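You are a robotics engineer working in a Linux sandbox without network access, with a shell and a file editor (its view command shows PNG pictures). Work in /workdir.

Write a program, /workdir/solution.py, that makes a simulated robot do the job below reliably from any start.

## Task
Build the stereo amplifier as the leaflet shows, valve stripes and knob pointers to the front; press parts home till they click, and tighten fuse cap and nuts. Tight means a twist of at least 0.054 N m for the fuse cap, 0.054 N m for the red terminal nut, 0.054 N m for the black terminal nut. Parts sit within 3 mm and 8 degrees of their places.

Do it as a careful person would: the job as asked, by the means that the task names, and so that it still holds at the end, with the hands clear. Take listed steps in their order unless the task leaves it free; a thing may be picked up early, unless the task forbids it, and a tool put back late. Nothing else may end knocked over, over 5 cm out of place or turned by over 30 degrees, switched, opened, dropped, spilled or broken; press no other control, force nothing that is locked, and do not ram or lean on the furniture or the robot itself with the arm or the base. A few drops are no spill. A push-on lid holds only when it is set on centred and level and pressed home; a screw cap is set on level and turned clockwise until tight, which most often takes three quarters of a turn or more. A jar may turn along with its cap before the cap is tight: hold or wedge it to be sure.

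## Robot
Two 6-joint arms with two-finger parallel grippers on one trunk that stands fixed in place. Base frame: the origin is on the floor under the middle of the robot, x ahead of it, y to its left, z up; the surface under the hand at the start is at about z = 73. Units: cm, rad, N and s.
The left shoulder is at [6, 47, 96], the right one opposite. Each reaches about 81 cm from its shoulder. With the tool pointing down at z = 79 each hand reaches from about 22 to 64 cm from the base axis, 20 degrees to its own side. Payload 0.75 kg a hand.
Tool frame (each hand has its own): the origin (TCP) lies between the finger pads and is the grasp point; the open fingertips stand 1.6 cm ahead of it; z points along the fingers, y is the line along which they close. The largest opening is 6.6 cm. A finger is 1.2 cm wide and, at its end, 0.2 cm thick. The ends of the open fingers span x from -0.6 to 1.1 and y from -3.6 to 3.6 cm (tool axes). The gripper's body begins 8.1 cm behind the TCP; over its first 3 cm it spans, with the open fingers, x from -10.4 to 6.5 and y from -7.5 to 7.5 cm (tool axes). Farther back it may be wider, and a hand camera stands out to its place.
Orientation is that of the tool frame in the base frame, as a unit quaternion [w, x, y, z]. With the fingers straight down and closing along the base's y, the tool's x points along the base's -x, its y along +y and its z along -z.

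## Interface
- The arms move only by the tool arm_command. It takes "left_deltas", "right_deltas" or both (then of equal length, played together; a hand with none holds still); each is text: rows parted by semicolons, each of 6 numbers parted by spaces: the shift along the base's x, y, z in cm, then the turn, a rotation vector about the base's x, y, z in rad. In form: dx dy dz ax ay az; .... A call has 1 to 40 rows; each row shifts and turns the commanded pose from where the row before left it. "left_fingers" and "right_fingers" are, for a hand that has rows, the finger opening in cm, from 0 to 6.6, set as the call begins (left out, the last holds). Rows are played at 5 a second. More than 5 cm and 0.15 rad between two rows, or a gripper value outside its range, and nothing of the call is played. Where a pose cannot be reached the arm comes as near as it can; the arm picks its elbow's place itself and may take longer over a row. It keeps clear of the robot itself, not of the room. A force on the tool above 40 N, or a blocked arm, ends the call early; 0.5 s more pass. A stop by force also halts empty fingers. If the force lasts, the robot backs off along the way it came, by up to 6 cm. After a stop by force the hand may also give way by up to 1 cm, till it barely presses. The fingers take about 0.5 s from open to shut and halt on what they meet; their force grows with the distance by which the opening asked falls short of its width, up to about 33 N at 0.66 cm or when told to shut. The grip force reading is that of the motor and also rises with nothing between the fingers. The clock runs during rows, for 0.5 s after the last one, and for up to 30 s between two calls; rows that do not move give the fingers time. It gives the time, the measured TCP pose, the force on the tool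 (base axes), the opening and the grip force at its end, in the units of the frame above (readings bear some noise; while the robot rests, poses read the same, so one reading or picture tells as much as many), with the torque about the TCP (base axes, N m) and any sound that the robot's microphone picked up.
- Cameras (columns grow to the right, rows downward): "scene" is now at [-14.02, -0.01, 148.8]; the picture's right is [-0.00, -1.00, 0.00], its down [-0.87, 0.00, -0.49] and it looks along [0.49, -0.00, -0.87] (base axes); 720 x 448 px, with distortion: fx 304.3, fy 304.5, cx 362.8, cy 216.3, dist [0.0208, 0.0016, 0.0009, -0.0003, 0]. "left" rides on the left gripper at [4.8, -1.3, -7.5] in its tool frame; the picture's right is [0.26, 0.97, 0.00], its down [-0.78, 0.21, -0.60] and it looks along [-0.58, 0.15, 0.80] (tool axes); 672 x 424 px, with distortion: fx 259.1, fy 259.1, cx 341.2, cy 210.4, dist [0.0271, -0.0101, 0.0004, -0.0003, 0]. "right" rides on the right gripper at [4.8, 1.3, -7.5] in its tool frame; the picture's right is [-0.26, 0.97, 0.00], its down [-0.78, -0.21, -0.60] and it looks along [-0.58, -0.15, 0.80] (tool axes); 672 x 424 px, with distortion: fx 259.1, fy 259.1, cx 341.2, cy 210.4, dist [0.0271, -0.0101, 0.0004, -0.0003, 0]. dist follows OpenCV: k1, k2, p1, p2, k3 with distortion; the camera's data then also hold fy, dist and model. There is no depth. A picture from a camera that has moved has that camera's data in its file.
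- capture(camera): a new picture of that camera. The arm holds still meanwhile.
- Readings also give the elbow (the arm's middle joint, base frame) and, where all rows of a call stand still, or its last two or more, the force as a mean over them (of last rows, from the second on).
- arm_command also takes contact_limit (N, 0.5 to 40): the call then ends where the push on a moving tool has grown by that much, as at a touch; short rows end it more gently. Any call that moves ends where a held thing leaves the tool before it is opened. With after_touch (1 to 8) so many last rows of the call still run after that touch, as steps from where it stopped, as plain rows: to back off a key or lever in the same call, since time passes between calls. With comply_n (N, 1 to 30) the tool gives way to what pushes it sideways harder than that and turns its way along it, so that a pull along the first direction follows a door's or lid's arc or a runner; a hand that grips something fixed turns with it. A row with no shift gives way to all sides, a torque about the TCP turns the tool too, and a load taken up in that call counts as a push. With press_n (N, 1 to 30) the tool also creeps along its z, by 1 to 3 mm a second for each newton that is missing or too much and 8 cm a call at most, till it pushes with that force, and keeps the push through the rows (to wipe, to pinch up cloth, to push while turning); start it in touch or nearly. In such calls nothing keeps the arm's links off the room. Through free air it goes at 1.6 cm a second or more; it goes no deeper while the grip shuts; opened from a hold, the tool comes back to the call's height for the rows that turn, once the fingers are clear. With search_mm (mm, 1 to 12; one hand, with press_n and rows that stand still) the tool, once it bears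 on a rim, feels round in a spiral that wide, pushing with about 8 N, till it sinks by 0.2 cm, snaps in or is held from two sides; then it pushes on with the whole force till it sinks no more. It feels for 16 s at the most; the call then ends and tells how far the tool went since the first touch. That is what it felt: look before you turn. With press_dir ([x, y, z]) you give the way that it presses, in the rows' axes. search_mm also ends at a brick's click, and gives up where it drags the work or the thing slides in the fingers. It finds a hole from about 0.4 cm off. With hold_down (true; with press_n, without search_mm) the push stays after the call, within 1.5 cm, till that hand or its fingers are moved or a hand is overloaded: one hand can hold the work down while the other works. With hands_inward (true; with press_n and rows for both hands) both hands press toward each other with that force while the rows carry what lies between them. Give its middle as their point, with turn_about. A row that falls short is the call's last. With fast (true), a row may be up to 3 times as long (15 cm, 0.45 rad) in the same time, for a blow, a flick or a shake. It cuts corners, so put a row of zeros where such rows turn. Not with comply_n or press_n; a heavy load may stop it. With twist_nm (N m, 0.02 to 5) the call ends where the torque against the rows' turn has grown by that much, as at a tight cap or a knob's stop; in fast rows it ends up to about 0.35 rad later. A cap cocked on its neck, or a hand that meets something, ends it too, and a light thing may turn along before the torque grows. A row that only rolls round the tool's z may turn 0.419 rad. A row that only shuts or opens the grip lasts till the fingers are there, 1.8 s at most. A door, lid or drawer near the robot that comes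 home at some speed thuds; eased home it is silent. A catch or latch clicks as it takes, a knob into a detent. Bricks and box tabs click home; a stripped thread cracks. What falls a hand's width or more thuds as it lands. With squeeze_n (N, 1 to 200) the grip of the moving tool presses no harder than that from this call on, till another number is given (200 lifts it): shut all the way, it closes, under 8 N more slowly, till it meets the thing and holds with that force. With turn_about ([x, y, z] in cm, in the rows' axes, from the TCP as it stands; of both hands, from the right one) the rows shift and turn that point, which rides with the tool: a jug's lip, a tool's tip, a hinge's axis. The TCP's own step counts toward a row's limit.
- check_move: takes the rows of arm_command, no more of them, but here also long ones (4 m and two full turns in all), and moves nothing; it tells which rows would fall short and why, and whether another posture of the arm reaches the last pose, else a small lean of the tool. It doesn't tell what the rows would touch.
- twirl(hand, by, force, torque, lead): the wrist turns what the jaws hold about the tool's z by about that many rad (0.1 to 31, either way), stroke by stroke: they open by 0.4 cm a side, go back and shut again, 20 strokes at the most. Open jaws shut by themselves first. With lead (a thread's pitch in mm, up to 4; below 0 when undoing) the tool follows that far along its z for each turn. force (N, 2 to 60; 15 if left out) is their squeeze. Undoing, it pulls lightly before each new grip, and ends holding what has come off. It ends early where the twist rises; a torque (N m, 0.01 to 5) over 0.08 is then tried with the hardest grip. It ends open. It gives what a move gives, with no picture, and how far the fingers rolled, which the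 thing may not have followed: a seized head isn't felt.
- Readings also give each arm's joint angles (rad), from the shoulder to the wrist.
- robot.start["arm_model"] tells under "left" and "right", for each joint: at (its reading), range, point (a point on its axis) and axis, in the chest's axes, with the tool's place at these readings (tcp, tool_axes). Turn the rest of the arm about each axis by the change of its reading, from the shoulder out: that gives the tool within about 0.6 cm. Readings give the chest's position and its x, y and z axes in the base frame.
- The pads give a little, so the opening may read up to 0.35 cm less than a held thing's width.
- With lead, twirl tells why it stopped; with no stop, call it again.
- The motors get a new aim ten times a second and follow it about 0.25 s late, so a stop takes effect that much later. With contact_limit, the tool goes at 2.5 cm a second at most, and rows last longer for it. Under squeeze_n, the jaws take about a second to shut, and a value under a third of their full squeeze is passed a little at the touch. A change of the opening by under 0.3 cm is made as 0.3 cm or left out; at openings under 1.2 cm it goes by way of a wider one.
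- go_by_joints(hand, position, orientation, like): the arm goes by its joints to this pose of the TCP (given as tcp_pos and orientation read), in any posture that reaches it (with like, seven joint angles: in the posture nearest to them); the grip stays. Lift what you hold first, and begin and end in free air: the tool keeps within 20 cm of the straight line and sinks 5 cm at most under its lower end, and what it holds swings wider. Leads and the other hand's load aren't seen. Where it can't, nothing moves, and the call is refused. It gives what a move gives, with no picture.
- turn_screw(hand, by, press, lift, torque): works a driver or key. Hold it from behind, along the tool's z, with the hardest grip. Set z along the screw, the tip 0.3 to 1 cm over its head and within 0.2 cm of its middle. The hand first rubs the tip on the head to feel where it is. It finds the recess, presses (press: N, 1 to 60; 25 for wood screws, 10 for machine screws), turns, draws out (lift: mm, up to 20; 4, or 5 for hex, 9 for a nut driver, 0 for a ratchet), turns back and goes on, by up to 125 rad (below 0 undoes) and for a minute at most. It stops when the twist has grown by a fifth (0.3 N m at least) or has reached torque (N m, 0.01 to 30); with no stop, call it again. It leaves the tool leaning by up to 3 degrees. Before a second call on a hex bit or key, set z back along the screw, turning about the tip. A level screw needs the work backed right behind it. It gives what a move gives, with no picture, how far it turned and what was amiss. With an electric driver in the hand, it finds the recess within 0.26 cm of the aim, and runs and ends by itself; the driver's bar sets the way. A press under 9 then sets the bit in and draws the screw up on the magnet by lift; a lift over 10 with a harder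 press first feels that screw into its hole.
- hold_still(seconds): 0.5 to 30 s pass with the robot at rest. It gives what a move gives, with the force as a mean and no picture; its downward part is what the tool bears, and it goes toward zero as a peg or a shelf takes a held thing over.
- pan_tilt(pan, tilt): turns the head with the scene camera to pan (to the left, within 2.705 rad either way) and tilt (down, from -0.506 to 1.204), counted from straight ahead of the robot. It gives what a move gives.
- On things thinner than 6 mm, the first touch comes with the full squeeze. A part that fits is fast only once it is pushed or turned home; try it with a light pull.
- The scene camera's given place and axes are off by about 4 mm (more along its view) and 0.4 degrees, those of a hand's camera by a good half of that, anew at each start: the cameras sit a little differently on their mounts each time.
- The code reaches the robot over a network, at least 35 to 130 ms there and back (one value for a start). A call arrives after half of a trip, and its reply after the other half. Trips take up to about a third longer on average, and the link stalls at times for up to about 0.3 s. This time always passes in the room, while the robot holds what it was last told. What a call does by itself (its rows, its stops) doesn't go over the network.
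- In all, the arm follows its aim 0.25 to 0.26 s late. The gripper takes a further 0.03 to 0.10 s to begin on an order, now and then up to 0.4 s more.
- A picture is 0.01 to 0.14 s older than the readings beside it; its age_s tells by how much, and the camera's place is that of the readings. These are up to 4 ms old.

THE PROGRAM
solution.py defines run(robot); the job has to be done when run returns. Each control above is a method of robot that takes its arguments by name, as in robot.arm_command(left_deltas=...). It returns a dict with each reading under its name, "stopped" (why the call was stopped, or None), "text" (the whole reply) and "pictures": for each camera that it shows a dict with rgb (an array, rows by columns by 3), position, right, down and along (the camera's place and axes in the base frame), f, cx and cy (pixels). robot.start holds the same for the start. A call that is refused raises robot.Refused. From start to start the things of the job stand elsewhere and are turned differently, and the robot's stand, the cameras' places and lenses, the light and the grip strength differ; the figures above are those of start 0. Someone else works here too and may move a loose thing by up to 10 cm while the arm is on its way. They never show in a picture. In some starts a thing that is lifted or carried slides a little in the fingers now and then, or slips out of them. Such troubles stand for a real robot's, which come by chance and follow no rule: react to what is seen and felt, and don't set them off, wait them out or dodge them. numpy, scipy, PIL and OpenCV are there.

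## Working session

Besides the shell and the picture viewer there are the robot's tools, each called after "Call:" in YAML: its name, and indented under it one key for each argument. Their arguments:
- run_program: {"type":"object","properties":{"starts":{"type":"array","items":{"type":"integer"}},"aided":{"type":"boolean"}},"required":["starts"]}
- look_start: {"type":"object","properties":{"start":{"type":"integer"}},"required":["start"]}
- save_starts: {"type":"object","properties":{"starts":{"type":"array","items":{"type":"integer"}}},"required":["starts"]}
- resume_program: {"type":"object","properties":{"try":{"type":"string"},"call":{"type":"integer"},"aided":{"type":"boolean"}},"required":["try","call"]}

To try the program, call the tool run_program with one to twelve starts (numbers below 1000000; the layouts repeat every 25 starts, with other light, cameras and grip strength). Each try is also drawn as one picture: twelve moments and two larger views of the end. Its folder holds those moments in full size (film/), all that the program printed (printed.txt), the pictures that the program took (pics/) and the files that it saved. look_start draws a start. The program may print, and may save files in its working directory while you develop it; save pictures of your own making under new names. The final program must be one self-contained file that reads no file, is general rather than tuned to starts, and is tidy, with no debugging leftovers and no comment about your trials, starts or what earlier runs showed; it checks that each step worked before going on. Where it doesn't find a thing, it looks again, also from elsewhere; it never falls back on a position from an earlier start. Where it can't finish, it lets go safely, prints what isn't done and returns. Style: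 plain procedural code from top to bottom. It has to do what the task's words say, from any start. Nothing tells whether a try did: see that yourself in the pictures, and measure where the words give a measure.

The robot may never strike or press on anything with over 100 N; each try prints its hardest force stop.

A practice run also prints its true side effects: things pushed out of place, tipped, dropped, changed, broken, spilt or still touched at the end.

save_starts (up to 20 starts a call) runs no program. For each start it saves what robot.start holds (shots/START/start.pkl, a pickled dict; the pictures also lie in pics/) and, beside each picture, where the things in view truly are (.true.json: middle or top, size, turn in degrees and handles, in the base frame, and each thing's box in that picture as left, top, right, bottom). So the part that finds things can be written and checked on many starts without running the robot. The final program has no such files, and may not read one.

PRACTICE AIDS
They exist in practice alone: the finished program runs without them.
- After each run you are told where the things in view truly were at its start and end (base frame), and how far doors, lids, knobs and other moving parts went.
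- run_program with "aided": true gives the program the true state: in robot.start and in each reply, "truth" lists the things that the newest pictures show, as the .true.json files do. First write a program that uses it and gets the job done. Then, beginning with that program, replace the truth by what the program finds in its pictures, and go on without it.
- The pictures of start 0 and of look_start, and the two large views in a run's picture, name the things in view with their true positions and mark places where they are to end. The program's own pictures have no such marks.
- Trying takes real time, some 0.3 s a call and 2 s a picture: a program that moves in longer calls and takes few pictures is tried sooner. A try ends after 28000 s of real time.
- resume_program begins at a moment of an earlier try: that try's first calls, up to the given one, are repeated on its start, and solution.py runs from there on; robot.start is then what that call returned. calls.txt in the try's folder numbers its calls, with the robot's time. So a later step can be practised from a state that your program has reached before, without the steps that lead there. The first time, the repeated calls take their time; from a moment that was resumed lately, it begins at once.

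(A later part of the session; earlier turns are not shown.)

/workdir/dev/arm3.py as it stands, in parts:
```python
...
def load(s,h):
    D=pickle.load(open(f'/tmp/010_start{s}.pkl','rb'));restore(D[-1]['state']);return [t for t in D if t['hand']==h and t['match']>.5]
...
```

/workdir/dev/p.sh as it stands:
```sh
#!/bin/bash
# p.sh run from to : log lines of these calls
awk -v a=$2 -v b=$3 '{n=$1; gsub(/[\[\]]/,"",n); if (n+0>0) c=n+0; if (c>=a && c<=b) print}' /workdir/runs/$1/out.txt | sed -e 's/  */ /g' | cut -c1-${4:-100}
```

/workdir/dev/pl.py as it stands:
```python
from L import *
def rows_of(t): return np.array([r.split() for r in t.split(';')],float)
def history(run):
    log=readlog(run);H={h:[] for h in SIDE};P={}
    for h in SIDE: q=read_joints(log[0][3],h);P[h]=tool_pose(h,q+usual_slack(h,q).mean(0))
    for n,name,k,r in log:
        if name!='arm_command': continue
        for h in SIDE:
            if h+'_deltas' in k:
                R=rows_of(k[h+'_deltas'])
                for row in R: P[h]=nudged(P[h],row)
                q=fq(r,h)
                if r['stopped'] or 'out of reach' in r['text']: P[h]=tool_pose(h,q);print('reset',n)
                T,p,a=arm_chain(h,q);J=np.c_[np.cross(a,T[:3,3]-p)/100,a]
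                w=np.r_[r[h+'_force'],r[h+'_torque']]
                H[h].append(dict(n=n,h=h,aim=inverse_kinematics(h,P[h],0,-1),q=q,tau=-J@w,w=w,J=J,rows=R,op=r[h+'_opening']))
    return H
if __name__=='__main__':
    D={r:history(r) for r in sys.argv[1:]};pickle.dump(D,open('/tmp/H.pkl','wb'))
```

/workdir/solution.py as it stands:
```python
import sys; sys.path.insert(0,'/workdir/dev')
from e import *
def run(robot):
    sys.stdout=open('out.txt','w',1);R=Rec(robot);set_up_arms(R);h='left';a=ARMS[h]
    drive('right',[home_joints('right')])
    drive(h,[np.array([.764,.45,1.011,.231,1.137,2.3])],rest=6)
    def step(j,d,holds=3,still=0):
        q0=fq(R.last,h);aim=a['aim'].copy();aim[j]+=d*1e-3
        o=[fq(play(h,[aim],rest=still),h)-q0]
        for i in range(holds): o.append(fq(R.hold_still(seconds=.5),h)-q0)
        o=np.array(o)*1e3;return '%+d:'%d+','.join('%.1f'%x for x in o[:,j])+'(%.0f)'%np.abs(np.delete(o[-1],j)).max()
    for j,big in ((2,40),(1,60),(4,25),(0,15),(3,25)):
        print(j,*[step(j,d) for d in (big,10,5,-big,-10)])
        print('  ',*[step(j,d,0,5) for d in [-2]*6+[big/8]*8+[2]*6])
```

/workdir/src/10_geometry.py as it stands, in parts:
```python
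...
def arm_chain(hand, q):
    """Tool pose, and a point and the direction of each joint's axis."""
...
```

View /workdir/start0/pics/000_scene.png

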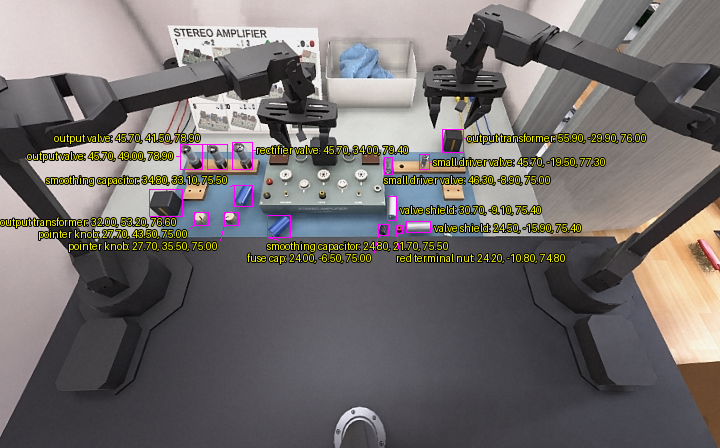

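```bash
cd /workdir/dev && cat > /tmp/a.py <<'E'
import sys; sys.path.insert(0,'/workdir/dev')
from pl import *
H=history('014_start5')['left']
for a,b in zip(H,H[1:]):
    if 668<=b['n']<=716:
        pure=np.abs(b['rows'][:,3:]).max()==0
        print(b['n'],'P' if pure else 'T',np.round(b['rows'].sum(0)[:3]*10,1),'moved',np.round((b['q']-a['q'])*1e3,1)[:5],'lead',np.round((b['aim']-b['q'])*1e3,1)[:5],'tau',np.round(b['tau'][:5],2))
E
python3 /tmp/a.py | sed -e 's/  */ /g' -e 's/\[ /[/g'
```

```text
671 T [1.5 0.6 -6.9] moved [-0.3 10.6 -0.4 -18.5 -6.4] lead [9.3 -18.7 11. -8.9 -16.1] tau [-0.43 1.77 1.18 -0.31 0.16]
672 P [-1.6 -1.8 -0.7] moved [2.1 0.2 0.5 3.1 -2.5] lead [11.7 -17.6 10.5 -12.9 -15.9] tau [0.55 1.68 1.26 -0.01 0.28]
675 P [0.1 1.2 -2. ] moved [0.1 0.2 13.4 0.2 -10.4] lead [9.9 -19. 6.4 -11.8 -12.9] tau [0.13 1.53 1.98 -0.14 0.96]
676 P [2.5 -2.9 5.9] moved [2.9 3.7 -20. -5.4 19.2] lead [7.7 -12.2 -13.5 -9.7 -3.7] tau [-0.83 -2.05 -4.21 0.14 -2.8 ]
677 P [1.1 0.5 -1.8] moved [-0.5 7.7 -7.4 0.8 2.5] lead [6.1 -16. -7.2 -9.8 -8.5] tau [-0.9 -1.8 -4.24 0.09 -3.01]
678 P [0.1 1.2 4.4] moved [-0.1 -0. -2.1 -0.1 6.2] lead [4.5 -23.5 -6.2 -10.2 -6. ] tau [-0.81 -1.92 -3.64 0.07 -2.35]
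679 P [0.6 0.6 -0.2] moved [0.1 -0. -0.2 -0.1 2.1] lead [2.9 -23. -6.2 -9.7 -8. ] tau [-0.83 -2.7 -3.76 0.12 -2.11]
680 P [-0.9 2.1 -2. ] moved [-0.1 0.2 7.9 0.2 -7.9] lead [1.3 -30.4 6.2 -8.1 -12.6] tau [0.84 1.16 2.36 0.01 1.53]
681 P [2.9 -1.5 -6.6] moved [-1.8 3.9 -4.1 2. -1.3] lead [1.4 -13.9 -5.6 -9.2 -15.4] tau [-0.89 -1.74 -3.84 0.07 -2.8 ]
682 P [0.3 0.1 -1.5] moved [0.8 4.5 -6. -0.9 -1.6] lead [0.1 -16.2 1.5 -7.9 -16.8] tau [-1.52 -1.3 -4. -0.13 -3.1 ]
683 P [-4.3 -1.4 -2.7] moved [1.9 2.7 7.9 2.9 -14.3] lead [5.4 -25.2 14.9 -10.8 -18.6] tau [0.85 1.89 2.32 -0.06 1.2 ]
684 P [3.5 3.5 0.3] moved [-0.7 -0.1 3.8 1.3 -0.9] lead [-2.9 -25. 9.7 -10.2 -14.5] tau [-0.29 1.82 2.77 -0.35 1.59]
685 P [4. -1. 2.3] moved [-2.3 1.3 -11.5 2.3 15.1] lead [-4.3 -13.2 -11.5 -13.8 -9.7] tau [-1.42 -2.86 -4.76 -0.06 -2.99]
686 P [-0.1 1.8 -1.8] moved [-0.3 0.2 -0.3 0.8 -0.1] lead [-6.2 -17.3 2.4 -13.1 -18.5] tau [-1.93 -1.51 -2.91 -0.4 -2.04]
687 T [-1.9 -6.3 35.1] moved [-3.7 -1. -32.6 -0. 37. ] lead [1.4 -58.4 1.6 2.2 -10.6] tau [-0.41 -2.95 -2.29 0.22 -0.69]
688 T [-4.7 1.7 -4.2] moved [8.1 -18.7 38.1 -24.3 -30.8] lead [9.5 -57.6 6. -13.4 -8.3] tau [0.87 0.43 3.41 0.01 2.83]
689 P [-1.3 -0.8 -0.9] moved [3.4 -3.1 8.4 -0.4 -6.4] lead [8.8 -55.4 2.4 -13.4 -6.2] tau [1.15 0.47 3.49 0.06 2.83]
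692 P [-0.1 -1. -6.4] moved [0.4 0. 5.3 0.3 -15.2] lead [9.8 -47.2 3.5 -12.7 -5.7] tau [0.53 0.57 3.09 -0.04 2.41]
693 P [-0.6 0. 1. ] moved [1.7 -1.3 4.8 -0.4 -3.3] lead [8.9 -48.6 0.3 -12.6 -1.4] tau [0.83 0.7 3.62 -0.04 2.87]
694 P [-0.1 0.2 -4.4] moved [0.1 0.1 9.9 0.4 -8.7] lead [8.6 -45.5 -0.8 -11.7 -4.5] tau [0.05 0.7 3.32 -0.18 2.52]
695 P [0.8 0.4 -6.5] moved [-0. -0.2 2.2 0.1 -9.2] lead [7.1 -37.6 5.1 -9.7 -10.4] tau [0.06 1.29 0.91 -0.09 0.3 ]
696 P [-0.3 -0.5 -8.1] moved [0.2 -0.2 0.9 0.4 -3.4] lead [7.8 -28.3 15.2 -8.2 -26.8] tau [1.18 5.6 4.29 -0.06 1.14]
697 T [3.8 -1.9 31.9] moved [-0.3 -0.2 -42.7 0.4 45.8] lead [2.6 -58.7 11.3 -3.3 -18.9] tau [-0.41 -2.9 -2.47 0.15 -0.87]
698 T [-0.4 4.6 -6.4] moved [-11.1 -6.8 34.6 19.9 -26. ] lead [4.2 -58. 10.1 -6.1 -12.9] tau [0.61 0.29 3.6 -0.18 3.01]
699 P [-3.2 -2.4 -1.7] moved [2.5 0.3 6.3 -1.8 -6.8] lead [8.9 -59.6 12.1 -5.5 -14.4] tau [0.31 -0.38 2.4 -0.14 2.23]
702 P [2.1 2.9 -0.3] moved [-1. -1.3 3.2 4. 0.7] lead [3.3 -60.3 13.7 -7.3 -16.4] tau [0.53 0.13 3.12 -0.07 2.63]
703 P [0.7 0.5 -0. ] moved [-0.5 -2. 3.7 -1.6 -3.5] lead [2.3 -57.7 9.1 -5.3 -12.2] tau [0.01 -0.4 2. -0.13 1.82]
704 P [-1.2 -0.9 -3.8] moved [0. 1.7 4.6 -0.1 -9.5] lead [5. -56.8 12.5 -4.7 -13.7] tau [0.44 0.2 3.21 -0.06 2.63]
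705 P [-0.4 -0.5 -3.6] moved [0.1 -0.5 0.8 0.3 -4.3] lead [6. -52.6 17.2 -4.1 -18.6] tau [0.72 0.75 2.81 -0.01 2.06]
706 P [-0.8 -1. -6.4] moved [2. -2. 10.4 0.6 -16.4] lead [6.5 -43.4 15.6 -3.4 -18.3] tau [0.55 2.8 3.49 -0.15 1.67]
707 P [3.4 3.6 -0.7] moved [-2.5 0.4 0.1 6.8 0.8] lead [-0.2 -43.1 16.5 -7.3 -18.8] tau [-0.57 3.19 4.16 -0.61 2.11]
708 P [0.3 0.6 -4.7] moved [-0.1 -2.6 6. 1. -6.8] lead [-1.3 -36.3 18.9 -6.3 -24. ] tau [-0.32 3.95 4.3 -0.46 1.85]
709 T [2.7 -4.1 28.3] moved [-5.6 -2.9 -20.9 3.1 33.8] lead [3.4 -56.3 -9.7 -6.7 -7.5] tau [-0.18 -3. -2.29 0.22 -0.62]
710 P [-4.6 2.7 -10.4] moved [-0.1 -10.9 35.4 2.4 -33.3] lead [5.8 -57.9 13.1 -3.8 -19.1] tau [0.32 -0.04 3.23 -0.14 2.69]
711 P [0.9 -2.4 -4.7] moved [-0.1 0.1 0.2 -0.4 -10.5] lead [8. -43.8 3.2 -3.4 -13.4] tau [0.79 0.52 2.77 0.03 2.07]
712 P [-1.8 -0.3 -3.2] moved [1.9 -1.1 7.9 -0.1 -11.9] lead [8.8 -43.6 8.1 -2.4 -13.7] tau [0.59 0.62 2.99 -0.07 2.21]
713 P [-0.3 -0.4 0. ] moved [0.7 -0. 2.1 1.3 -1.1] lead [9.1 -43.4 5.5 -4.1 -12.6] tau [0.67 0.51 2.84 0.01 2.12]
714 P [0.1 0.7 -4.6] moved [0.1 -0.4 4.6 1.1 -11.1] lead [8. -39.7 10.5 -3. -13.7] tau [1.06 3.07 4.47 -0.04 2.47]
715 T [-1.8 2.2 -17.7] moved [6.6 30.5 -65.9 -30.1 82.1] lead [8.9 -5.6 -0.1 -12.2 -10. ] tau [-0.28 1.04 -2.47 0.09 -2.57]
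716 T [3.2 -1.5 16. ] moved [-0.1 0. -0.5 3.8 5.4] lead [3.7 -27.4 -8.5 -5.1 -8.4] tau [-0.57 -2.72 -3.64 0.2 -1.97]
```

```bash
cd /workdir/dev && python3 pl.py 014_start5 014_start12 014_start19 015_start5 >/dev/null; cat > /tmp/a.py <<'E'
import sys; sys.path.insert(0,'/workdir/dev')
from pl import *
H=pickle.load(open('/tmp/H.pkl','rb'))['014_start5']['left']
for a,b in zip(H,H[1:]):
    if 668<=b['n']<=706:
        pure=np.abs(b['rows'][:,3:]).max()==0
        Jv=b['J'][:,:3].T
        t=-np.linalg.solve(Jv[:,:3],Jv@Jv.T@b['w'][:3])
        print(b['n'],'P' if pure else 'T','moved',np.round((b['q']-a['q'])*1e3,1),'lead',np.round((b['aim']-b['q'])*1e3,1)[:5],'tau',np.round(t,2),np.round(-b['J'][3:,3:]@b['w'][3:],2))
E
python3 /tmp/a.py | sed -e 's/  */ /g' -e 's/\[ /[/g'
```

```text
671 T moved [-0.3 10.6 -0.4 -18.5 -6.4 -1.9] lead [9.3 -18.7 11. -8.9 -16.1] tau [-0.45 1.8 1.69] [-0.04 -0.19 -0. ]
672 P moved [2.1 0.2 0.5 3.1 -2.5 4.2] lead [11.7 -17.6 10.5 -12.9 -15.9] tau [0.62 1.67 1.92] [-0.03 -0.22 -0.01]
675 P moved [0.1 0.2 13.4 0.2 -10.4 -1. ] lead [9.9 -19. 6.4 -11.8 -12.9] tau [0.15 1.25 3.3 ] [0.03 -0.24 -0.02]
676 P moved [2.9 3.7 -20. -5.4 19.2 7.8] lead [7.7 -12.2 -13.5 -9.7 -3.7] tau [-0.86 -0.94 -7.14] [-0.01 0.21 0.06]
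677 P moved [-0.5 7.7 -7.4 0.8 2.5 -0.3] lead [6.1 -16. -7.2 -9.8 -8.5] tau [-0.98 -0.51 -7.18] [-0.01 0.1 0.01]
678 P moved [-0.1 -0. -2.1 -0.1 6.2 0.3] lead [4.5 -23.5 -6.2 -10.2 -6. ] tau [-0.92 -0.97 -6.16] [-0.02 0.21 -0.02]
679 P moved [0.1 -0. -0.2 -0.1 2.1 -0.4] lead [2.9 -23. -6.2 -9.7 -8. ] tau [-0.91 -1.86 -6.09] [0.01 0.21 0.01]
680 P moved [-0.1 0.2 7.9 0.2 -7.9 0.4] lead [1.3 -30.4 6.2 -8.1 -12.6] tau [0.89 0.59 4.14] [-0.01 -0.21 -0.06]
681 P moved [-1.8 3.9 -4.1 2. -1.3 -3.4] lead [1.4 -13.9 -5.6 -9.2 -15.4] tau [-0.95 -0.4 -6.1 ] [0.01 -0.15 -0.02]
682 P moved [0.8 4.5 -6. -0.9 -1.6 -0.6] lead [0.1 -16.2 1.5 -7.9 -16.8] tau [-1.62 0.08 -6.82] [-0.02 0. 0.03]
683 P moved [1.9 2.7 7.9 2.9 -14.3 0.3] lead [5.4 -25.2 14.9 -10.8 -18.6] tau [0.86 1.46 3.72] [-0.06 -0.16 -0.07]
684 P moved [-0.7 -0.1 3.8 1.3 -0.9 -5.4] lead [-2.9 -25. 9.7 -10.2 -14.5] tau [-0.28 1.2 4.52] [-0. -0.16 0.01]
685 P moved [-2.3 1.3 -11.5 2.3 15.1 -0.7] lead [-4.3 -13.2 -11.5 -13.8 -9.7] tau [-1.59 -1.62 -7.83] [-0.08 0.19 -0.04]
686 P moved [-0.3 0.2 -0.3 0.8 -0.1 -2.1] lead [-6.2 -17.3 2.4 -13.1 -18.5] tau [-2.16 -0.56 -4.68] [-0.07 -0.02 -0.07]
687 T moved [-3.7 -1. -32.6 -0. 37. 4.3] lead [1.4 -58.4 1.6 2.2 -10.6] tau [-0.41 -2.72 -3.28] [0.07 0.18 0.03]
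688 T moved [8.1 -18.7 38.1 -24.3 -30.8 14.8] lead [9.5 -57.6 6. -13.4 -8.3] tau [1.02 -0.74 6.3 ] [0. -0.18 0.01]
689 P moved [3.4 -3.1 8.4 -0.4 -6.4 2.2] lead [8.8 -55.4 2.4 -13.4 -6.2] tau [1.33 -0.67 6.47] [-0.02 -0.24 0.01]
692 P moved [0.4 0. 5.3 0.3 -15.2 -0.2] lead [9.8 -47.2 3.5 -12.7 -5.7] tau [0.67 -0.37 5.67] [0.03 -0.23 0.03]
693 P moved [1.7 -1.3 4.8 -0.4 -3.3 0.5] lead [8.9 -48.6 0.3 -12.6 -1.4] tau [0.97 -0.5 6.42] [-0.02 -0.13 0.02]
694 P moved [0.1 0.1 9.9 0.4 -8.7 -0.1] lead [8.6 -45.5 -0.8 -11.7 -4.5] tau [0.16 -0.28 5.94] [0.05 -0.21 0.05]
695 P moved [-0. -0.2 2.2 0.1 -9.2 -0.5] lead [7.1 -37.6 5.1 -9.7 -10.4] tau [0.05 1.1 0.98] [-0.02 0.1 0.02]
696 P moved [0.2 -0.2 0.9 0.4 -3.4 -0.2] lead [7.8 -28.3 15.2 -8.2 -26.8] tau [1.34 5.38 6.21] [0.03 -0.5 0.03]
697 T moved [-0.3 -0.2 -42.7 0.4 45.8 3. ] lead [2.6 -58.7 11.3 -3.3 -18.9] tau [-0.42 -2.6 -3.57] [0.02 0.16 0.03]
698 T moved [-11.1 -6.8 34.6 19.9 -26. -14.5] lead [4.2 -58. 10.1 -6.1 -12.9] tau [0.69 -0.93 6.61] [-0.06 -0.17 -0.04]
699 P moved [2.5 0.3 6.3 -1.8 -6.8 1.3] lead [8.9 -59.6 12.1 -5.5 -14.4] tau [0.41 -1.29 4.6 ] [-0.06 -0.12 0. ]
702 P moved [-1. -1.3 3.2 4. 0.7 -1.1] lead [3.3 -60.3 13.7 -7.3 -16.4] tau [0.61 -0.91 5.8 ] [0.03 -0.18 -0.02]
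703 P moved [-0.5 -2. 3.7 -1.6 -3.5 -0.7] lead [2.3 -57.7 9.1 -5.3 -12.2] tau [0.08 -1.07 3.99] [0.02 -0.2 -0. ]
704 P moved [0. 1.7 4.6 -0.1 -9.5 -0.8] lead [5. -56.8 12.5 -4.7 -13.7] tau [0.56 -0.8 5.93] [0.07 -0.22 0.01]
705 P moved [0.1 -0.5 0.8 0.3 -4.3 -0.9] lead [6. -52.6 17.2 -4.1 -18.6] tau [0.81 -0.01 4.99] [0.03 -0.2 -0.03]
706 P moved [2. -2. 10.4 0.6 -16.4 0.4] lead [6.5 -43.4 15.6 -3.4 -18.3] tau [0.58 2.33 5.67] [0.06 -0.38 -0.05]
```

```bash
cd /workdir/dev && cat > /tmp/a.py <<'E'
import sys; sys.path.insert(0,'/workdir/dev')
from pl import *
D=pickle.load(open('/tmp/H.pkl','rb'))
for run in D:
 for h in SIDE:
  H=D[run][h];S=[];Fs=[];qs=[]
  for a,b in zip(H,H[1:]):
    m=(b['q']-a['q'])*1e3
    if np.abs(m[:3]).min()>2.5 and np.abs(m[4])>2.5 and np.abs(m).max()<150: S.append(np.r_[np.sign(m[[0,1,2,4]]),1]);Fs.append(b['w']);qs.append(b['q'])
  if len(S)<15: continue
  S=np.array(S);print(run,h,len(S))
  for d in (0,10,20):
    T=[]
    for w,q in zip(Fs,qs):
        t,p,a=arm_chain(h,q);T.append(-np.cross(a[:3],p[3]+d*t[:3,2]-p[:3])@w[:3]/100)
    T=np.array(T);c=np.linalg.lstsq(S,T,rcond=None)[0];print('  ',d,*[np.round(x,1) for x in c.T],np.round(np.median(np.abs(T-S@c),0),2))
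E
python3 /tmp/a.py | sed -e 's/  */ /g' -e 's/\[ /[/g'
```

```text
014_start5 left 24
 0 [0.2 -0.1 0. -0. 0. ] [-0.6 2.3 -0.3 0.3 0. ] [-0.4 0.6 0.4 -0.4 0.2] [0.12 0.67 0.53]
 10 [0.2 -0.2 0.1 -0.1 0. ] [-0.6 1.8 0.1 -0.1 0.2] [-0.5 0.1 0.8 -0.8 0.3] [0.12 0.76 0.59]
 20 [0.1 -0.3 0.1 -0.1 0.1] [-0.7 1.3 0.4 -0.4 0.3] [-0.6 -0.4 1.1 -1.1 0.4] [0.13 0.8 0.69]
014_start5 right 16
 0 [0. 0.1 -0. 0. -0. ] [-0.1 1.7 -0.1 0.1 -0.5] [-0.1 0.3 0.8 0. -0.3] [0.22 0.21 0.15]
 10 [-0.1 0.1 -0.1 -0.1 0. ] [-0.1 1.4 0.4 -0. -0.5] [-0.1 -0. 1.3 -0.1 -0.3] [0.24 0.31 0.19]
 20 [-0.1 0. -0.2 -0.2 0. ] [-0.2 1. 0.8 -0.1 -0.5] [-0.1 -0.4 1.7 -0.2 -0.3] [0.34 0.4 0.24]
014_start12 left 25
 0 [0.3 -0. 0.1 0.1 0. ] [0.2 1.3 -0. -0.7 -0.2] [-0. 0.1 0.7 -0.6 -0.2] [0.15 0.3 0.17]
 10 [0.3 0. 0.2 0.2 0.1] [0.2 0.9 0.3 -1. -0.2] [-0.1 -0.3 1. -0.9 -0.2] [0.18 0.35 0.28]
 20 [0.3 0.1 0.3 0.3 0.1] [0.2 0.5 0.7 -1.3 -0.2] [-0.1 -0.7 1.4 -1.2 -0.2] [0.24 0.37 0.48]
014_start12 right 19
 0 [0.1 -0.1 0.1 -0.1 0.2] [-0. 0.8 0.4 -0.7 0.5] [-0. -0.1 1.1 -0.2 0.1] [0.23 0.79 0.38]
 10 [-0. -0.3 -0. -0.5 0.3] [0.1 0.5 0.7 -0.9 0.3] [0.1 -0.4 1.5 -0.4 -0.1] [0.4 1. 0.31]
 20 [-0.1 -0.5 -0.2 -0.9 0.4] [0.2 0.2 1.1 -1. 0. ] [0.2 -0.7 1.9 -0.6 -0.3] [0.62 0.84 0.27]
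014_start19 left 24
 0 [0.1 0. -0. 0. -0.1] [0.9 1. 0.2 -0.2 0.1] [0.5 -0.2 0.6 -0.6 0.3] [0.23 0.78 0.42]
 10 [0.1 0. -0. 0. -0. ] [0.9 0.7 0.5 -0.5 0.4] [0.5 -0.5 0.8 -0.8 0.7] [0.32 0.8 0.7 ]
 20 [0. 0. 0. -0. 0.1] [1. 0.4 0.7 -0.7 0.8] [0.6 -0.8 1.1 -1.1 1.1] [0.44 0.99 0.92]
014_start19 right 34
 0 [0.2 0. -0. -0.1 0.1] [-0.2 1.7 0.2 0.2 -0.5] [-0.2 0.1 1.1 0.1 -0.1] [0.16 0.36 0.26]
 10 [0.2 -0. 0.1 -0. 0.1] [-0.2 1.5 0.6 0.2 -0.4] [-0.2 -0.1 1.5 0.1 0. ] [0.29 0.36 0.4 ]
 20 [0.2 -0.1 0.3 0.1 0.1] [-0.2 1.3 1. 0.2 -0.4] [-0.2 -0.3 2. 0. 0.1] [0.44 0.48 0.56]
```

```bash
cd /workdir/dev && cat > /tmp/a.py <<'E'
import sys; sys.path.insert(0,'/workdir/dev')
from pl import *
D=pickle.load(open('/tmp/H.pkl','rb'))
def show(H,lo,hi):
  for a,b in zip(H,H[1:]):
    if lo<=b['n']<=hi:
        pure=np.abs(b['rows'][:,3:]).max()==0
        t,p,ax=arm_chain('left',b['q']);T=np.r_[-np.cross(ax[:3],p[3]-p[:3])@b['w'][:3]/100,-ax[3:]@b['w'][3:]]
        print(b['n'],'P' if pure else 'T',*['|%5.1f %5.1f %5.2f'%((b['q']-a['q'])[j]*1e3,(b['aim']-b['q'])[j]*1e3,T[j]) for j in (0,1,2,4)])
show(D['014_start5']['left'],671,698);print();show(D['015_start5']['left'],20,42)
E
python3 /tmp/a.py
```

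```text
671 T | -0.3   9.3 -0.41 | 10.6 -18.7  1.58 | -0.4  11.0  0.99 | -6.4 -16.1 -0.19
672 P |  2.1  11.7  0.48 |  0.2 -17.6  1.41 |  0.5  10.5  0.99 | -2.5 -15.9 -0.22
675 P |  0.1   9.9 -0.08 |  0.2 -19.0  0.58 | 13.4   6.4  1.03 |-10.4 -12.9 -0.24
676 P |  2.9   7.7 -0.17 |  3.7 -12.2  0.67 |-20.0 -13.5 -1.48 | 19.2  -3.7  0.21
677 P | -0.5   6.1 -0.24 |  7.7 -16.0  1.14 | -7.4  -7.2 -1.30 |  2.5  -8.5  0.10
678 P | -0.1   4.5 -0.31 | -0.0 -23.5  0.38 | -2.1  -6.2 -1.34 |  6.2  -6.0  0.21
679 P |  0.1   2.9 -0.37 | -0.0 -23.0 -0.63 | -0.2  -6.2 -1.69 |  2.1  -8.0  0.21
680 P | -0.1   1.3  0.44 |  0.2 -30.4 -0.32 |  7.9   6.2  0.88 | -7.9 -12.6 -0.21
681 P | -1.8   1.4 -0.29 |  3.9 -13.9  1.01 | -4.1  -5.6 -1.10 | -1.3 -15.4 -0.15
682 P |  0.8   0.1 -0.78 |  4.5 -16.2  1.69 | -6.0   1.5 -1.00 | -1.6 -16.8  0.00
683 P |  1.9   5.4  0.51 |  2.7 -25.2  0.73 |  7.9  14.9  1.17 |-14.3 -18.6 -0.16
684 P | -0.7  -2.9 -0.57 | -0.1 -25.0  0.22 |  3.8   9.7  1.18 | -0.9 -14.5 -0.16
685 P | -2.3  -4.3 -0.77 |  1.3 -13.2  0.05 |-11.5 -11.5 -1.85 | 15.1  -9.7  0.19
686 P | -0.3  -6.2 -1.47 |  0.2 -17.3  0.45 | -0.3   2.4 -0.95 | -0.1 -18.5 -0.02
687 T | -3.7   1.4 -0.26 | -1.0 -58.4 -2.27 |-32.6   1.6 -1.61 | 37.0 -10.6  0.18
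688 T |  8.1   9.5  0.30 |-18.7 -57.6 -2.33 | 38.1   6.0  0.65 |-30.8  -8.3 -0.18
689 P |  3.4   8.8  0.56 | -3.1 -55.4 -2.29 |  8.4   2.4  0.72 | -6.4  -6.2 -0.24
692 P |  0.4   9.8  0.07 |  0.0 -47.2 -1.79 |  5.3   3.5  0.73 |-15.2  -5.7 -0.23
693 P |  1.7   8.9  0.27 | -1.3 -48.6 -2.12 |  4.8   0.3  0.80 | -3.3  -1.4 -0.13
694 P |  0.1   8.6 -0.38 |  0.1 -45.5 -1.79 |  9.9  -0.8  0.83 | -8.7  -4.5 -0.21
695 P | -0.0   7.1  0.03 | -0.2 -37.6  0.98 |  2.2   5.1  0.60 | -9.2 -10.4  0.10
696 P |  0.2   7.8  0.99 | -0.2 -28.3  4.48 |  0.9  15.2  3.16 | -3.4 -26.8 -0.50
697 T | -0.3   2.6 -0.24 | -0.2 -58.7 -2.04 |-42.7  11.3 -1.61 | 45.8 -18.9  0.16
698 T |-11.1   4.2 -0.08 | -6.8 -58.0 -2.64 | 34.6  10.1  0.67 |-26.0 -12.9 -0.17

23 T |  1.2   3.5  0.27 |  1.3 -17.4  1.25 | -7.2  -6.6  0.41 | -0.2  -5.0 -0.16
24 T |  0.1   3.3  0.08 |  0.0 -17.5  0.78 |  0.1  -8.7 -0.71 | -0.1  -4.8  0.12
25 T |  0.0   3.3  0.50 |  0.0 -17.5  0.79 |  0.0 -10.7 -0.75 |  0.0  -4.8  0.09
26 T | -0.4   3.7 -0.04 | -0.2 -17.3  0.43 | -0.7 -12.0  0.29 | -5.5   0.6 -0.21
27 T |  0.2   3.5  0.44 |  0.0 -17.3  0.45 |  0.1 -14.1 -1.08 | -0.1   0.7  0.16
28 T |  0.3   3.1  0.33 |  0.3 -17.7  0.63 | -6.6  -9.5 -1.30 |  2.6  -1.9  0.12
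29 T | -0.0   3.1  0.92 | -0.0 -17.6  0.93 |  1.7  -6.2  1.36 | -4.7   2.8 -0.19
30 T | -0.4   3.5 -0.36 | -0.0 -17.6  0.46 |  0.4  -1.6  0.08 |  0.9   1.9  0.11
31 T | -0.0   3.5 -0.11 | -0.1 -17.6  0.59 |  3.2   0.2  0.43 |  2.3  -0.4  0.19
32 T | -0.2   3.7 -0.21 | -0.2 -17.3  0.35 | 10.6  -5.4  0.24 | -1.0   0.7  0.06
33 T |  0.1   3.7  0.69 |  0.1 -17.4  0.82 | -0.1  -0.3  0.51 |  1.6  -0.9  0.13
34 T | -0.2   3.8  0.14 |  0.1 -17.5  0.35 | 11.3  -6.6  0.16 | -4.7   3.7  0.10
35 T |  0.0   3.8 -0.17 |  0.1 -17.6  0.18 |  0.9  -2.5  0.82 |  0.6   3.2 -0.01
36 T |  0.2   3.6 -0.25 |  0.0 -17.6  0.26 |  5.7  -3.2 -0.08 |  5.8  -2.6  0.16
37 T | -0.1   3.7 -0.03 | -0.1 -17.5  0.82 |  1.8  -3.0  1.15 | -0.1  -2.5 -0.12
38 T |  0.0   3.7 -0.48 |  0.0 -17.5  0.40 |  0.0  -1.0  0.93 |  0.0  -2.5 -0.16
39 T |  0.3   3.4 -0.09 |  0.3 -17.8  0.88 |  2.2  -1.2  0.80 | -0.6  -1.9  0.02
40 T |  0.1   3.3  0.53 |  0.1 -17.8  0.79 |  0.4   0.4  1.07 |  0.1  -2.0 -0.12
41 T | -0.3   3.6  0.02 | -0.0 -17.8  0.47 |  9.4  -6.9 -0.28 | -2.7   0.8  0.18
42 T |  0.1   3.5 -0.05 |  0.2 -18.0  0.33 | -0.4  -4.5  0.76 |  0.1   0.7 -0.01
```

```bash
cd /workdir && grep -l -E "search_mm|press_n|go_by_joints|twirl" runs/*/calls.txt; head -c 600 runs/009_start5/calls.txt; ls runs/009_start5 runs/011_start12; dev/p.sh 014_start5 88 150 90
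```

```text
1 2.3 s arm_command
2 3.7 s arm_command
3 5.9 s arm_command
4 5.9 s capture
5 8.9 s arm_command
6 9.1 s capture
7 11.7 s arm_command
8 11.8 s capture
9 15.4 s arm_command
10 15.5 s capture
11 21.2 s arm_command
12 21.2 s capture
13 24.2 s arm_command
14 24.3 s capture
15 27.6 s arm_command
16 27.7 s capture
17 31.8 s arm_command
18 31.8 s capture
19 35.5 s arm_command
20 38.7 s arm_command
21 38.8 s capture
22 41.9 s arm_command
23 42.0 s capture
24 44.6 s arm_command
25 44.6 s capture
26 48.0 s arm_command
27 48.2 s capture
28 53.1 s arm_command
29 53.2 s capture
30 56.5 s arm_command
31 56.5runs/009_start5:
calls.txt
film
film.png
log.pkl
out.txt
pics
printed.txt
solution.py

runs/011_start12:
calls.txt
film
film.png
log.pkl
pics
printed.txt
solution.py
 88 hover [0.2 -0.0 18.8] [-0.0 0.3 -0.2] 0 F [2 4 1]
 89 sink [0.3 0.2 17.8] [0.1 0.1 -0.2] -4 F [2 5 2]
 90 sink [0.7 1.1 16.6] [0.5 0.0 -0.3] -0 F [3 4 4]
 91 sink [0.2 1.0 15.7] [0.4 -0.1 -0.1] 0 F [2 4 8]
 92 sink [0.2 1.0 15.7] [0.4 -0.1 -0.1] 1 F [2 3 7]
 93 sink [0.3 1.2 15.8] [0.5 -0.2 -0.1] 3 F [-2 -0 5]
 100 held [99, 100] [0.63 0.61] d [-0.3 -0.5 0.1] [-1 1 0] [0.64]
 106 hover [-0.0 -0.1 18.2] [-0.6 0.4 -0.0] 0 F [4 8 -1]
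 107 sink [0.9 1.8 18.8] [-0.1 0.2 -0.0] -15 F [4 11 0]
 108 sink [0.9 1.8 16.3] [0.2 0.1 -0.0] -11 F [4 8 6]
 109 sink [0.8 1.6 16.4] [0.2 0.0 -0.0] -10 F [4 9 5]
 110 sink [0.5 1.7 14.0] [0.5 -0.0 -0.1] -7 F [2 7 1]
 111 sink [0.4 1.6 13.5] [0.6 -0.0 -0.1] -8 F [2 5 1]
 112 sink [0.9 2.4 13.4] [0.8 -0.2 -0.1] -4 F [1 1 4]
 119 held [118, 119] [0.62 0.62] d [-0.8 -1.6 -0.1] [-3 1 -0] [0.60]
 125 hover [0.8 -0.3 18.0] [-2.4 0.7 -0.4] 0 F [-4 -7 -1]
 126 sink [0.7 2.1 18.4] [-1.8 0.6 -0.6] -5 F [3 3 1]
 127 sink [0.8 2.3 16.6] [-1.6 0.5 -0.6] -3 F [2 4 3]
 128 sink [0.9 2.4 16.6] [-1.6 0.5 -0.6] -3 F [2 6 4]
 129 sink [1.6 4.0 16.4] [-1.1 0.3 -0.7] -1 F [4 6 9]
 PUT FAILED
 131 sink [0.2 -0.6 15.0] [-1.1 0.1 -1.0] -26 F [6 13 -1]
 132 sink [0.6 0.4 14.1] [-0.7 -0.1 -1.0] -21 F [4 11 -1]
 133 sink [0.6 0.4 12.7] [-0.5 -0.1 -1.0] -19 F [4 9 -0]
 134 sink [0.7 0.4 12.7] [-0.5 -0.2 -1.1] -20 F [4 7 -1]
 135 sink [0.9 1.6 11.4] [-0.0 -0.4 -1.1] -14 F [2 4 4]
 136 sink [0.9 1.6 11.4] [-0.0 -0.4 -1.1] -13 F [1 4 2]
 137 sink [1.3 2.5 10.1] [0.4 -0.5 -1.0] -9 F [1 2 4]
 138 sink [1.5 2.3 9.3] [0.4 -0.6 -1.0] -10 F [1 4 1]
 139 sink [1.4 2.5 7.5] [0.7 -0.7 -1.3] -6 F [1 1 4]
 140 sink [1.3 2.5 7.4] [0.7 -0.7 -1.3] -10 F [1 -1 1]
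 141 sink [1.3 2.4 5.2] [0.9 -0.9 -1.2] -4 F [0 -0 5]
 142 sink [1.2 2.1 4.6] [0.9 -0.9 -1.3] -8 F [2 4 2]
 143 sink [1.1 1.7 0.9] [1.2 -1.1 -1.2] -2 F [3 4 4]
 144 sink [1.0 1.7 -1.1] [1.5 -1.1 -1.4] -2 F [4 7 2]
 145 sink [0.9 1.7 -1.3] [1.6 -1.1 -1.4] -2 F [3 6 3]
 146 sink [1.2 2.3 -1.5] [1.8 -1.2 -1.4] 3 F [1 1 7]
 147 push [0.3 1.6 -1.4] [0.5 -0.3 0.3] 3 F [-2 -9 3]
 148 push [0.3 1.8 -1.2] [0.3 -0.4 0.1] 0 F [0 -0 0]
 clicked False TRUE [-6.4 0.0 1.6] yaw -134.0 tilt 0 z [0.0 3.2]
== fuse cap 151 t 247.9 cpu 14
```

```bash
cd /workdir && grep -l -E "search_mm|press_n|go_by_joints|twirl|contact_limit" runs/*/solution.py; cat runs/011_start12/solution.py | head -30; cat dev/out012.txt | head -20; cat dev/plant.py
```

```text
runs/009_start12/solution.py
runs/009_start18/solution.py
runs/009_start5/solution.py
runs/009_start9/solution.py
import sys; sys.path.insert(0,'/workdir/dev')
from e import *
def run(robot):
    sys.stdout=open('/tmp/out.txt','w',1)
    R=Rec(robot);h='left'
    D=pickle.load(open('/tmp/010_start12.pkl','rb'));restore(D[-1]['state']);WORLD.update(robot=R,clicks=0)
    r=R.hold_still(seconds=.5) if 'left_joint angles' not in robot.start else robot.start
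    note_readings(r);a=ARMS[h];a['slack']=usual_slack(h,a['q']);a['aim']=a['q']+a['slack'].mean(0)+[0,.02,0,0,0,0];a['heading']=np.zeros(6)
    def see(tag):
        v=make_view(R.capture(camera=h)['pictures'][h]);g=camera_slopes(h,a['q'])[0];v.update(pose=g,hand=h);mark_robot(v)
        t=align(v,WORLD['fixtures'],parts_model(),(14,9,6,4,2.5,2.5),np.diag(np.repeat([.5,.004],3)**2))
        print(tag,a['q'].round(3),'%.2f'%t['match'],(difference(v['pose'],g)*np.repeat([10,1e3],3)).round(1))
    see('now');see('again');note_readings(R.hold_still(seconds=3));see('3s');q=a['q'].copy()
    for j,d in ((1,-.05),(3,-.3),(3,.3),(4,-.3),(4,.3),(5,-.5),(0,.1),(0,-.1)):
        g=q.copy();g[1]-=.05;g[j]+=d*(j!=1);drive(h,[g],rest=2);see(f'j{j} {d}')
up [0.146 0.983 0.451 0.347 1.568 2.829] 0.37 [ 7.8 11.8  1.8  9.2 -1.6 12.6]

from j0   0.1   1 [0.151 0.915 0.624 0.355 1.399 2.791] 0.65 [ 1.   2.8 -0.4  5.1 -0.1 -1.4]
from j0  -0.1   1 [0.15  0.921 0.608 0.353 1.407 2.793] 0.66 [ 1.2  3.2 -0.8  3.4  0.5 -0.4]
from j0  0.04 0.1 [0.15  0.921 0.611 0.352 1.409 2.793] 0.66 [ 1.5  4.1 -1.   2.8  0.5  0.7]
from j0 -0.04 0.1 [0.157 0.92  0.615 0.35  1.404 2.796] 0.66 [ 1.5  4.5 -0.9  1.4  1.7  1.6]
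from j3   0.2   1 [0.149 0.921 0.62  0.354 1.402 2.787] 0.64 [ 1.4  3.6 -1.   1.3  2.   0.8]
from j3  -0.2   1 [0.147 0.921 0.627 0.352 1.394 2.793] 0.65 [ 0.7  2.  -0.5  2.4 -0.1 -2.1]

from j0   0.1   1 [ 0.153  0.922  0.655  0.346  1.658 -0.01 ] 0.59 [-1.1  0.9 -0.6  1.6 -1.4 -5. ]
from j0  -0.1   1 [ 0.152  0.892  0.673  0.349  1.652 -0.014] 0.60 [-1.1  0.4 -0.7  2.7 -2.2 -6.1]
from j0  0.04 0.1 [ 0.155  0.898  0.65   0.348  1.666 -0.012] 0.61 [-0.7  2.5 -1.   2.4 -1.8 -3.3]
from j0 -0.04 0.1 [ 0.156  0.898  0.654  0.347  1.664 -0.01 ] 0.60 [-0.7  2.2 -0.9  1.8 -1.7 -3.4]
from j3   0.2   1 [ 0.151  0.899  0.659  0.347  1.66  -0.014] 0.59 [-1.   1.1 -0.8  3.4 -2.6 -5.3]
from j3  -0.2   1 [ 0.152  0.9    0.659  0.346  1.657 -0.009] 0.60 [-1.1  1.4 -0.6  3.  -2.  -5.1]

from j0   0.1   1 [0.653 0.911 0.59  0.002 1.604 2.801] 0.78 [ 0.2 -0.5 -0.4  0.9 -1.4 -2.4]
from j0  -0.1   1 [ 0.655  0.889  0.614 -0.     1.591  2.8  ] 0.78 [ 0.1 -0.6 -0.3  1.2 -1.9 -3.2]
from j0  0.04 0.1 [ 0.656  0.9    0.607 -0.002  1.591  2.796] 0.78 [ 0.4 -0.4 -0.4 -0.9 -1.  -1.9]
from j0 -0.04 0.1 [0.655 0.9   0.608 0.002 1.597 2.801] 0.78 [ 0.5 -0.4 -0.3 -0.8 -1.3 -1.5]
from L import *
from scipy.optimize import least_squares
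def gravity(h,q):
    T,P,A=arm_chain(h,q);z=T[:3,2];up=P[2]-P[0];fo=P[3]-P[2]
    M=[(.8,P[0]+.65*up,1),(.79,P[2]+.36*fo,2),(.32,P[2]+.79*fo,2),(1.12,P[3]+8.6*z,4)]
    return np.array([sum(m*np.cross(c-P[j],-Z)@A[j]*.0981 for m,c,k in M if k>=j) for j in range(6)])
def data(run,h):
    log=readlog(run);T=rpose(log[0][3],h);Ts=[T];idx=[];Q=[];ok=[];ns=[]
    for e in log[1:]:
        if e[1]=='arm_command' and h+'_deltas' in e[2]:
            if e[3]['stopped'] or 'press_n' in e[2] or 'out of reach' in e[3]['text']: break
            for r in e[2][h+'_deltas'].split(';'): r=np.array(r.split(),float);T=nudged(T,r);Ts.append(T)
            idx.append(len(Ts)-1);Q.append(fq(e[3],h));ok.append(np.abs(r).max()<.15 and abs(e[3][h+'_force'][2])<6);ns.append(e[0])
    return np.array(Ts),np.array(idx),np.array(Q),np.array(ok),ns
def sim(h,Ts,G,p):
    T=Ts.copy();T[:,:3,3]+=p[:3];T[:,:3,:3]=T[:,:3,:3]@rot(p[3:6]*1e-2)
    A=inverse_kinematics(h,T,0,-1)+G*np.r_[0,p[6:10],0]*1e-3
    W=(p[10:16]+np.abs(G)*np.r_[0,p[16:20],0])*1e-3
    q=A[0];out=[]
    for a,w in zip(A,W): q=np.minimum(np.maximum(q,a-w),a+w);out.append(q)
    return np.array(out)
if __name__=='__main__':
  for run in sys.argv[1:]:
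    for h in SIDE:
        Ts,idx,Q,ok,ns=data(run,h)
        if ok.sum()<20: continue
        G=np.array([gravity(h,q) for q in inverse_kinematics(h,Ts,0,-1)])
        p0=np.r_[np.zeros(10),3,10,5,2,3,2,1,1,1,1]
        r=least_squares(lambda p:np.r_[((sim(h,Ts,G,p)[idx]-Q)[ok]*1e3).ravel(),(p-p0)*.3],p0,loss='soft_l1',f_scale=3,diff_step=None,max_nfev=25)
        p=r.x;e=(sim(h,Ts,G,p)[idx]-Q)[ok]*1e3
        print(run,h,ok.sum(),'off',p[:6].round(2),'sag',p[6:10].round(1),'w0',p[10:16].round(1),'k',p[16:].round(1),'\n   rms',e.std(0).round(1),'G',np.percentile(G[:,1:5],[10,90],axis=0).T.round(1).tolist())
```

```bash
cd /workdir && cat runs/009_start5/solution.py | tail -32 | cut -c1-260; grep -h -i -E "search|felt|sank|spiral|first touch" runs/009_*/out.txt | head -8 | cut -c1-330
```

```text
    R=Rec(robot); set_up_arms(R); s=start_no(); set_bench(stand(s))
    WORLD['parts']=[new_part(x['name'],true_pose(x)) for x in truth_of(s)]
    calibrate()
    for k in (0,5,6,10,11,15,16,17):
        name,seat=STEPS[k];seat=on_bench(seat)
        c=[(plan_transfer(p,seat),p) for p in WORLD['parts'] if p['name']==name and not p['fitted'] and p['pose'][2,2]>.9]
        c=[a for a in c if a[0] and a[0]['last']]
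        if not c: continue
        pl,part=min(c,key=lambda a:a[0]['cost']);h=pl['hand'];seat=pl['place']
        if not pick(part,h,pl['grasp']): continue
        travel(h,joints_for(h,shifted(seat@inverse(part['pose']),Z*(part['rise']+2.5))))
        watch(OTHER[h],seat[:3,3]+Z*2.5)
        P=apply(part['pose'],Z*part['foot']);G=seat[:3,3]+Z*(part['foot']+part['rise'])
        lower(h,P,G,(1.5,.8,.4),.05);say('over',h,part,seat);look(h,part);look(OTHER[h],part)
        if s in (5,12):
            for i in range(16):
                r=command(h,[np.r_[0,0,-.4,0,0,0],STILL,STILL]);say('down',h,part,seat)
                if 'click' in r['text'] or r['stopped'] or r[h+'_force'][2]>(6 if k==0 else 28): break
        else:
            for f in (4,10,18,28):
                r=command(h,[STILL]*12,press_n=f,press_dir=[0,0,-1]);say('press%d'%f,h,part,seat)
                if 'click' in r['text'] or r['stopped'] or k==0: break
        look(OTHER[h],part)
        part.update(pose=part_pose(part),hand=None,fitted=True);ARMS[h]['load']=None
        T=true_tool(h)
        if s in (5,12):
            for i in range(8):
                if r[h+'_force'][2]<4: break
                r=command(h,[np.r_[0,0,.4,0,0,0],STILL,STILL])
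        command(h,[STILL]*4,fingers=2*(part['radius']+FINGER_GAP));print('  jump',difference(true_tool(h),T)[:3]*10)
        ARMS[h]['aim']=ARMS[h]['q'];lift(h,5,rest=1);look(OTHER[h],part)
        go_home(OTHER[h]);go_home(h)
```

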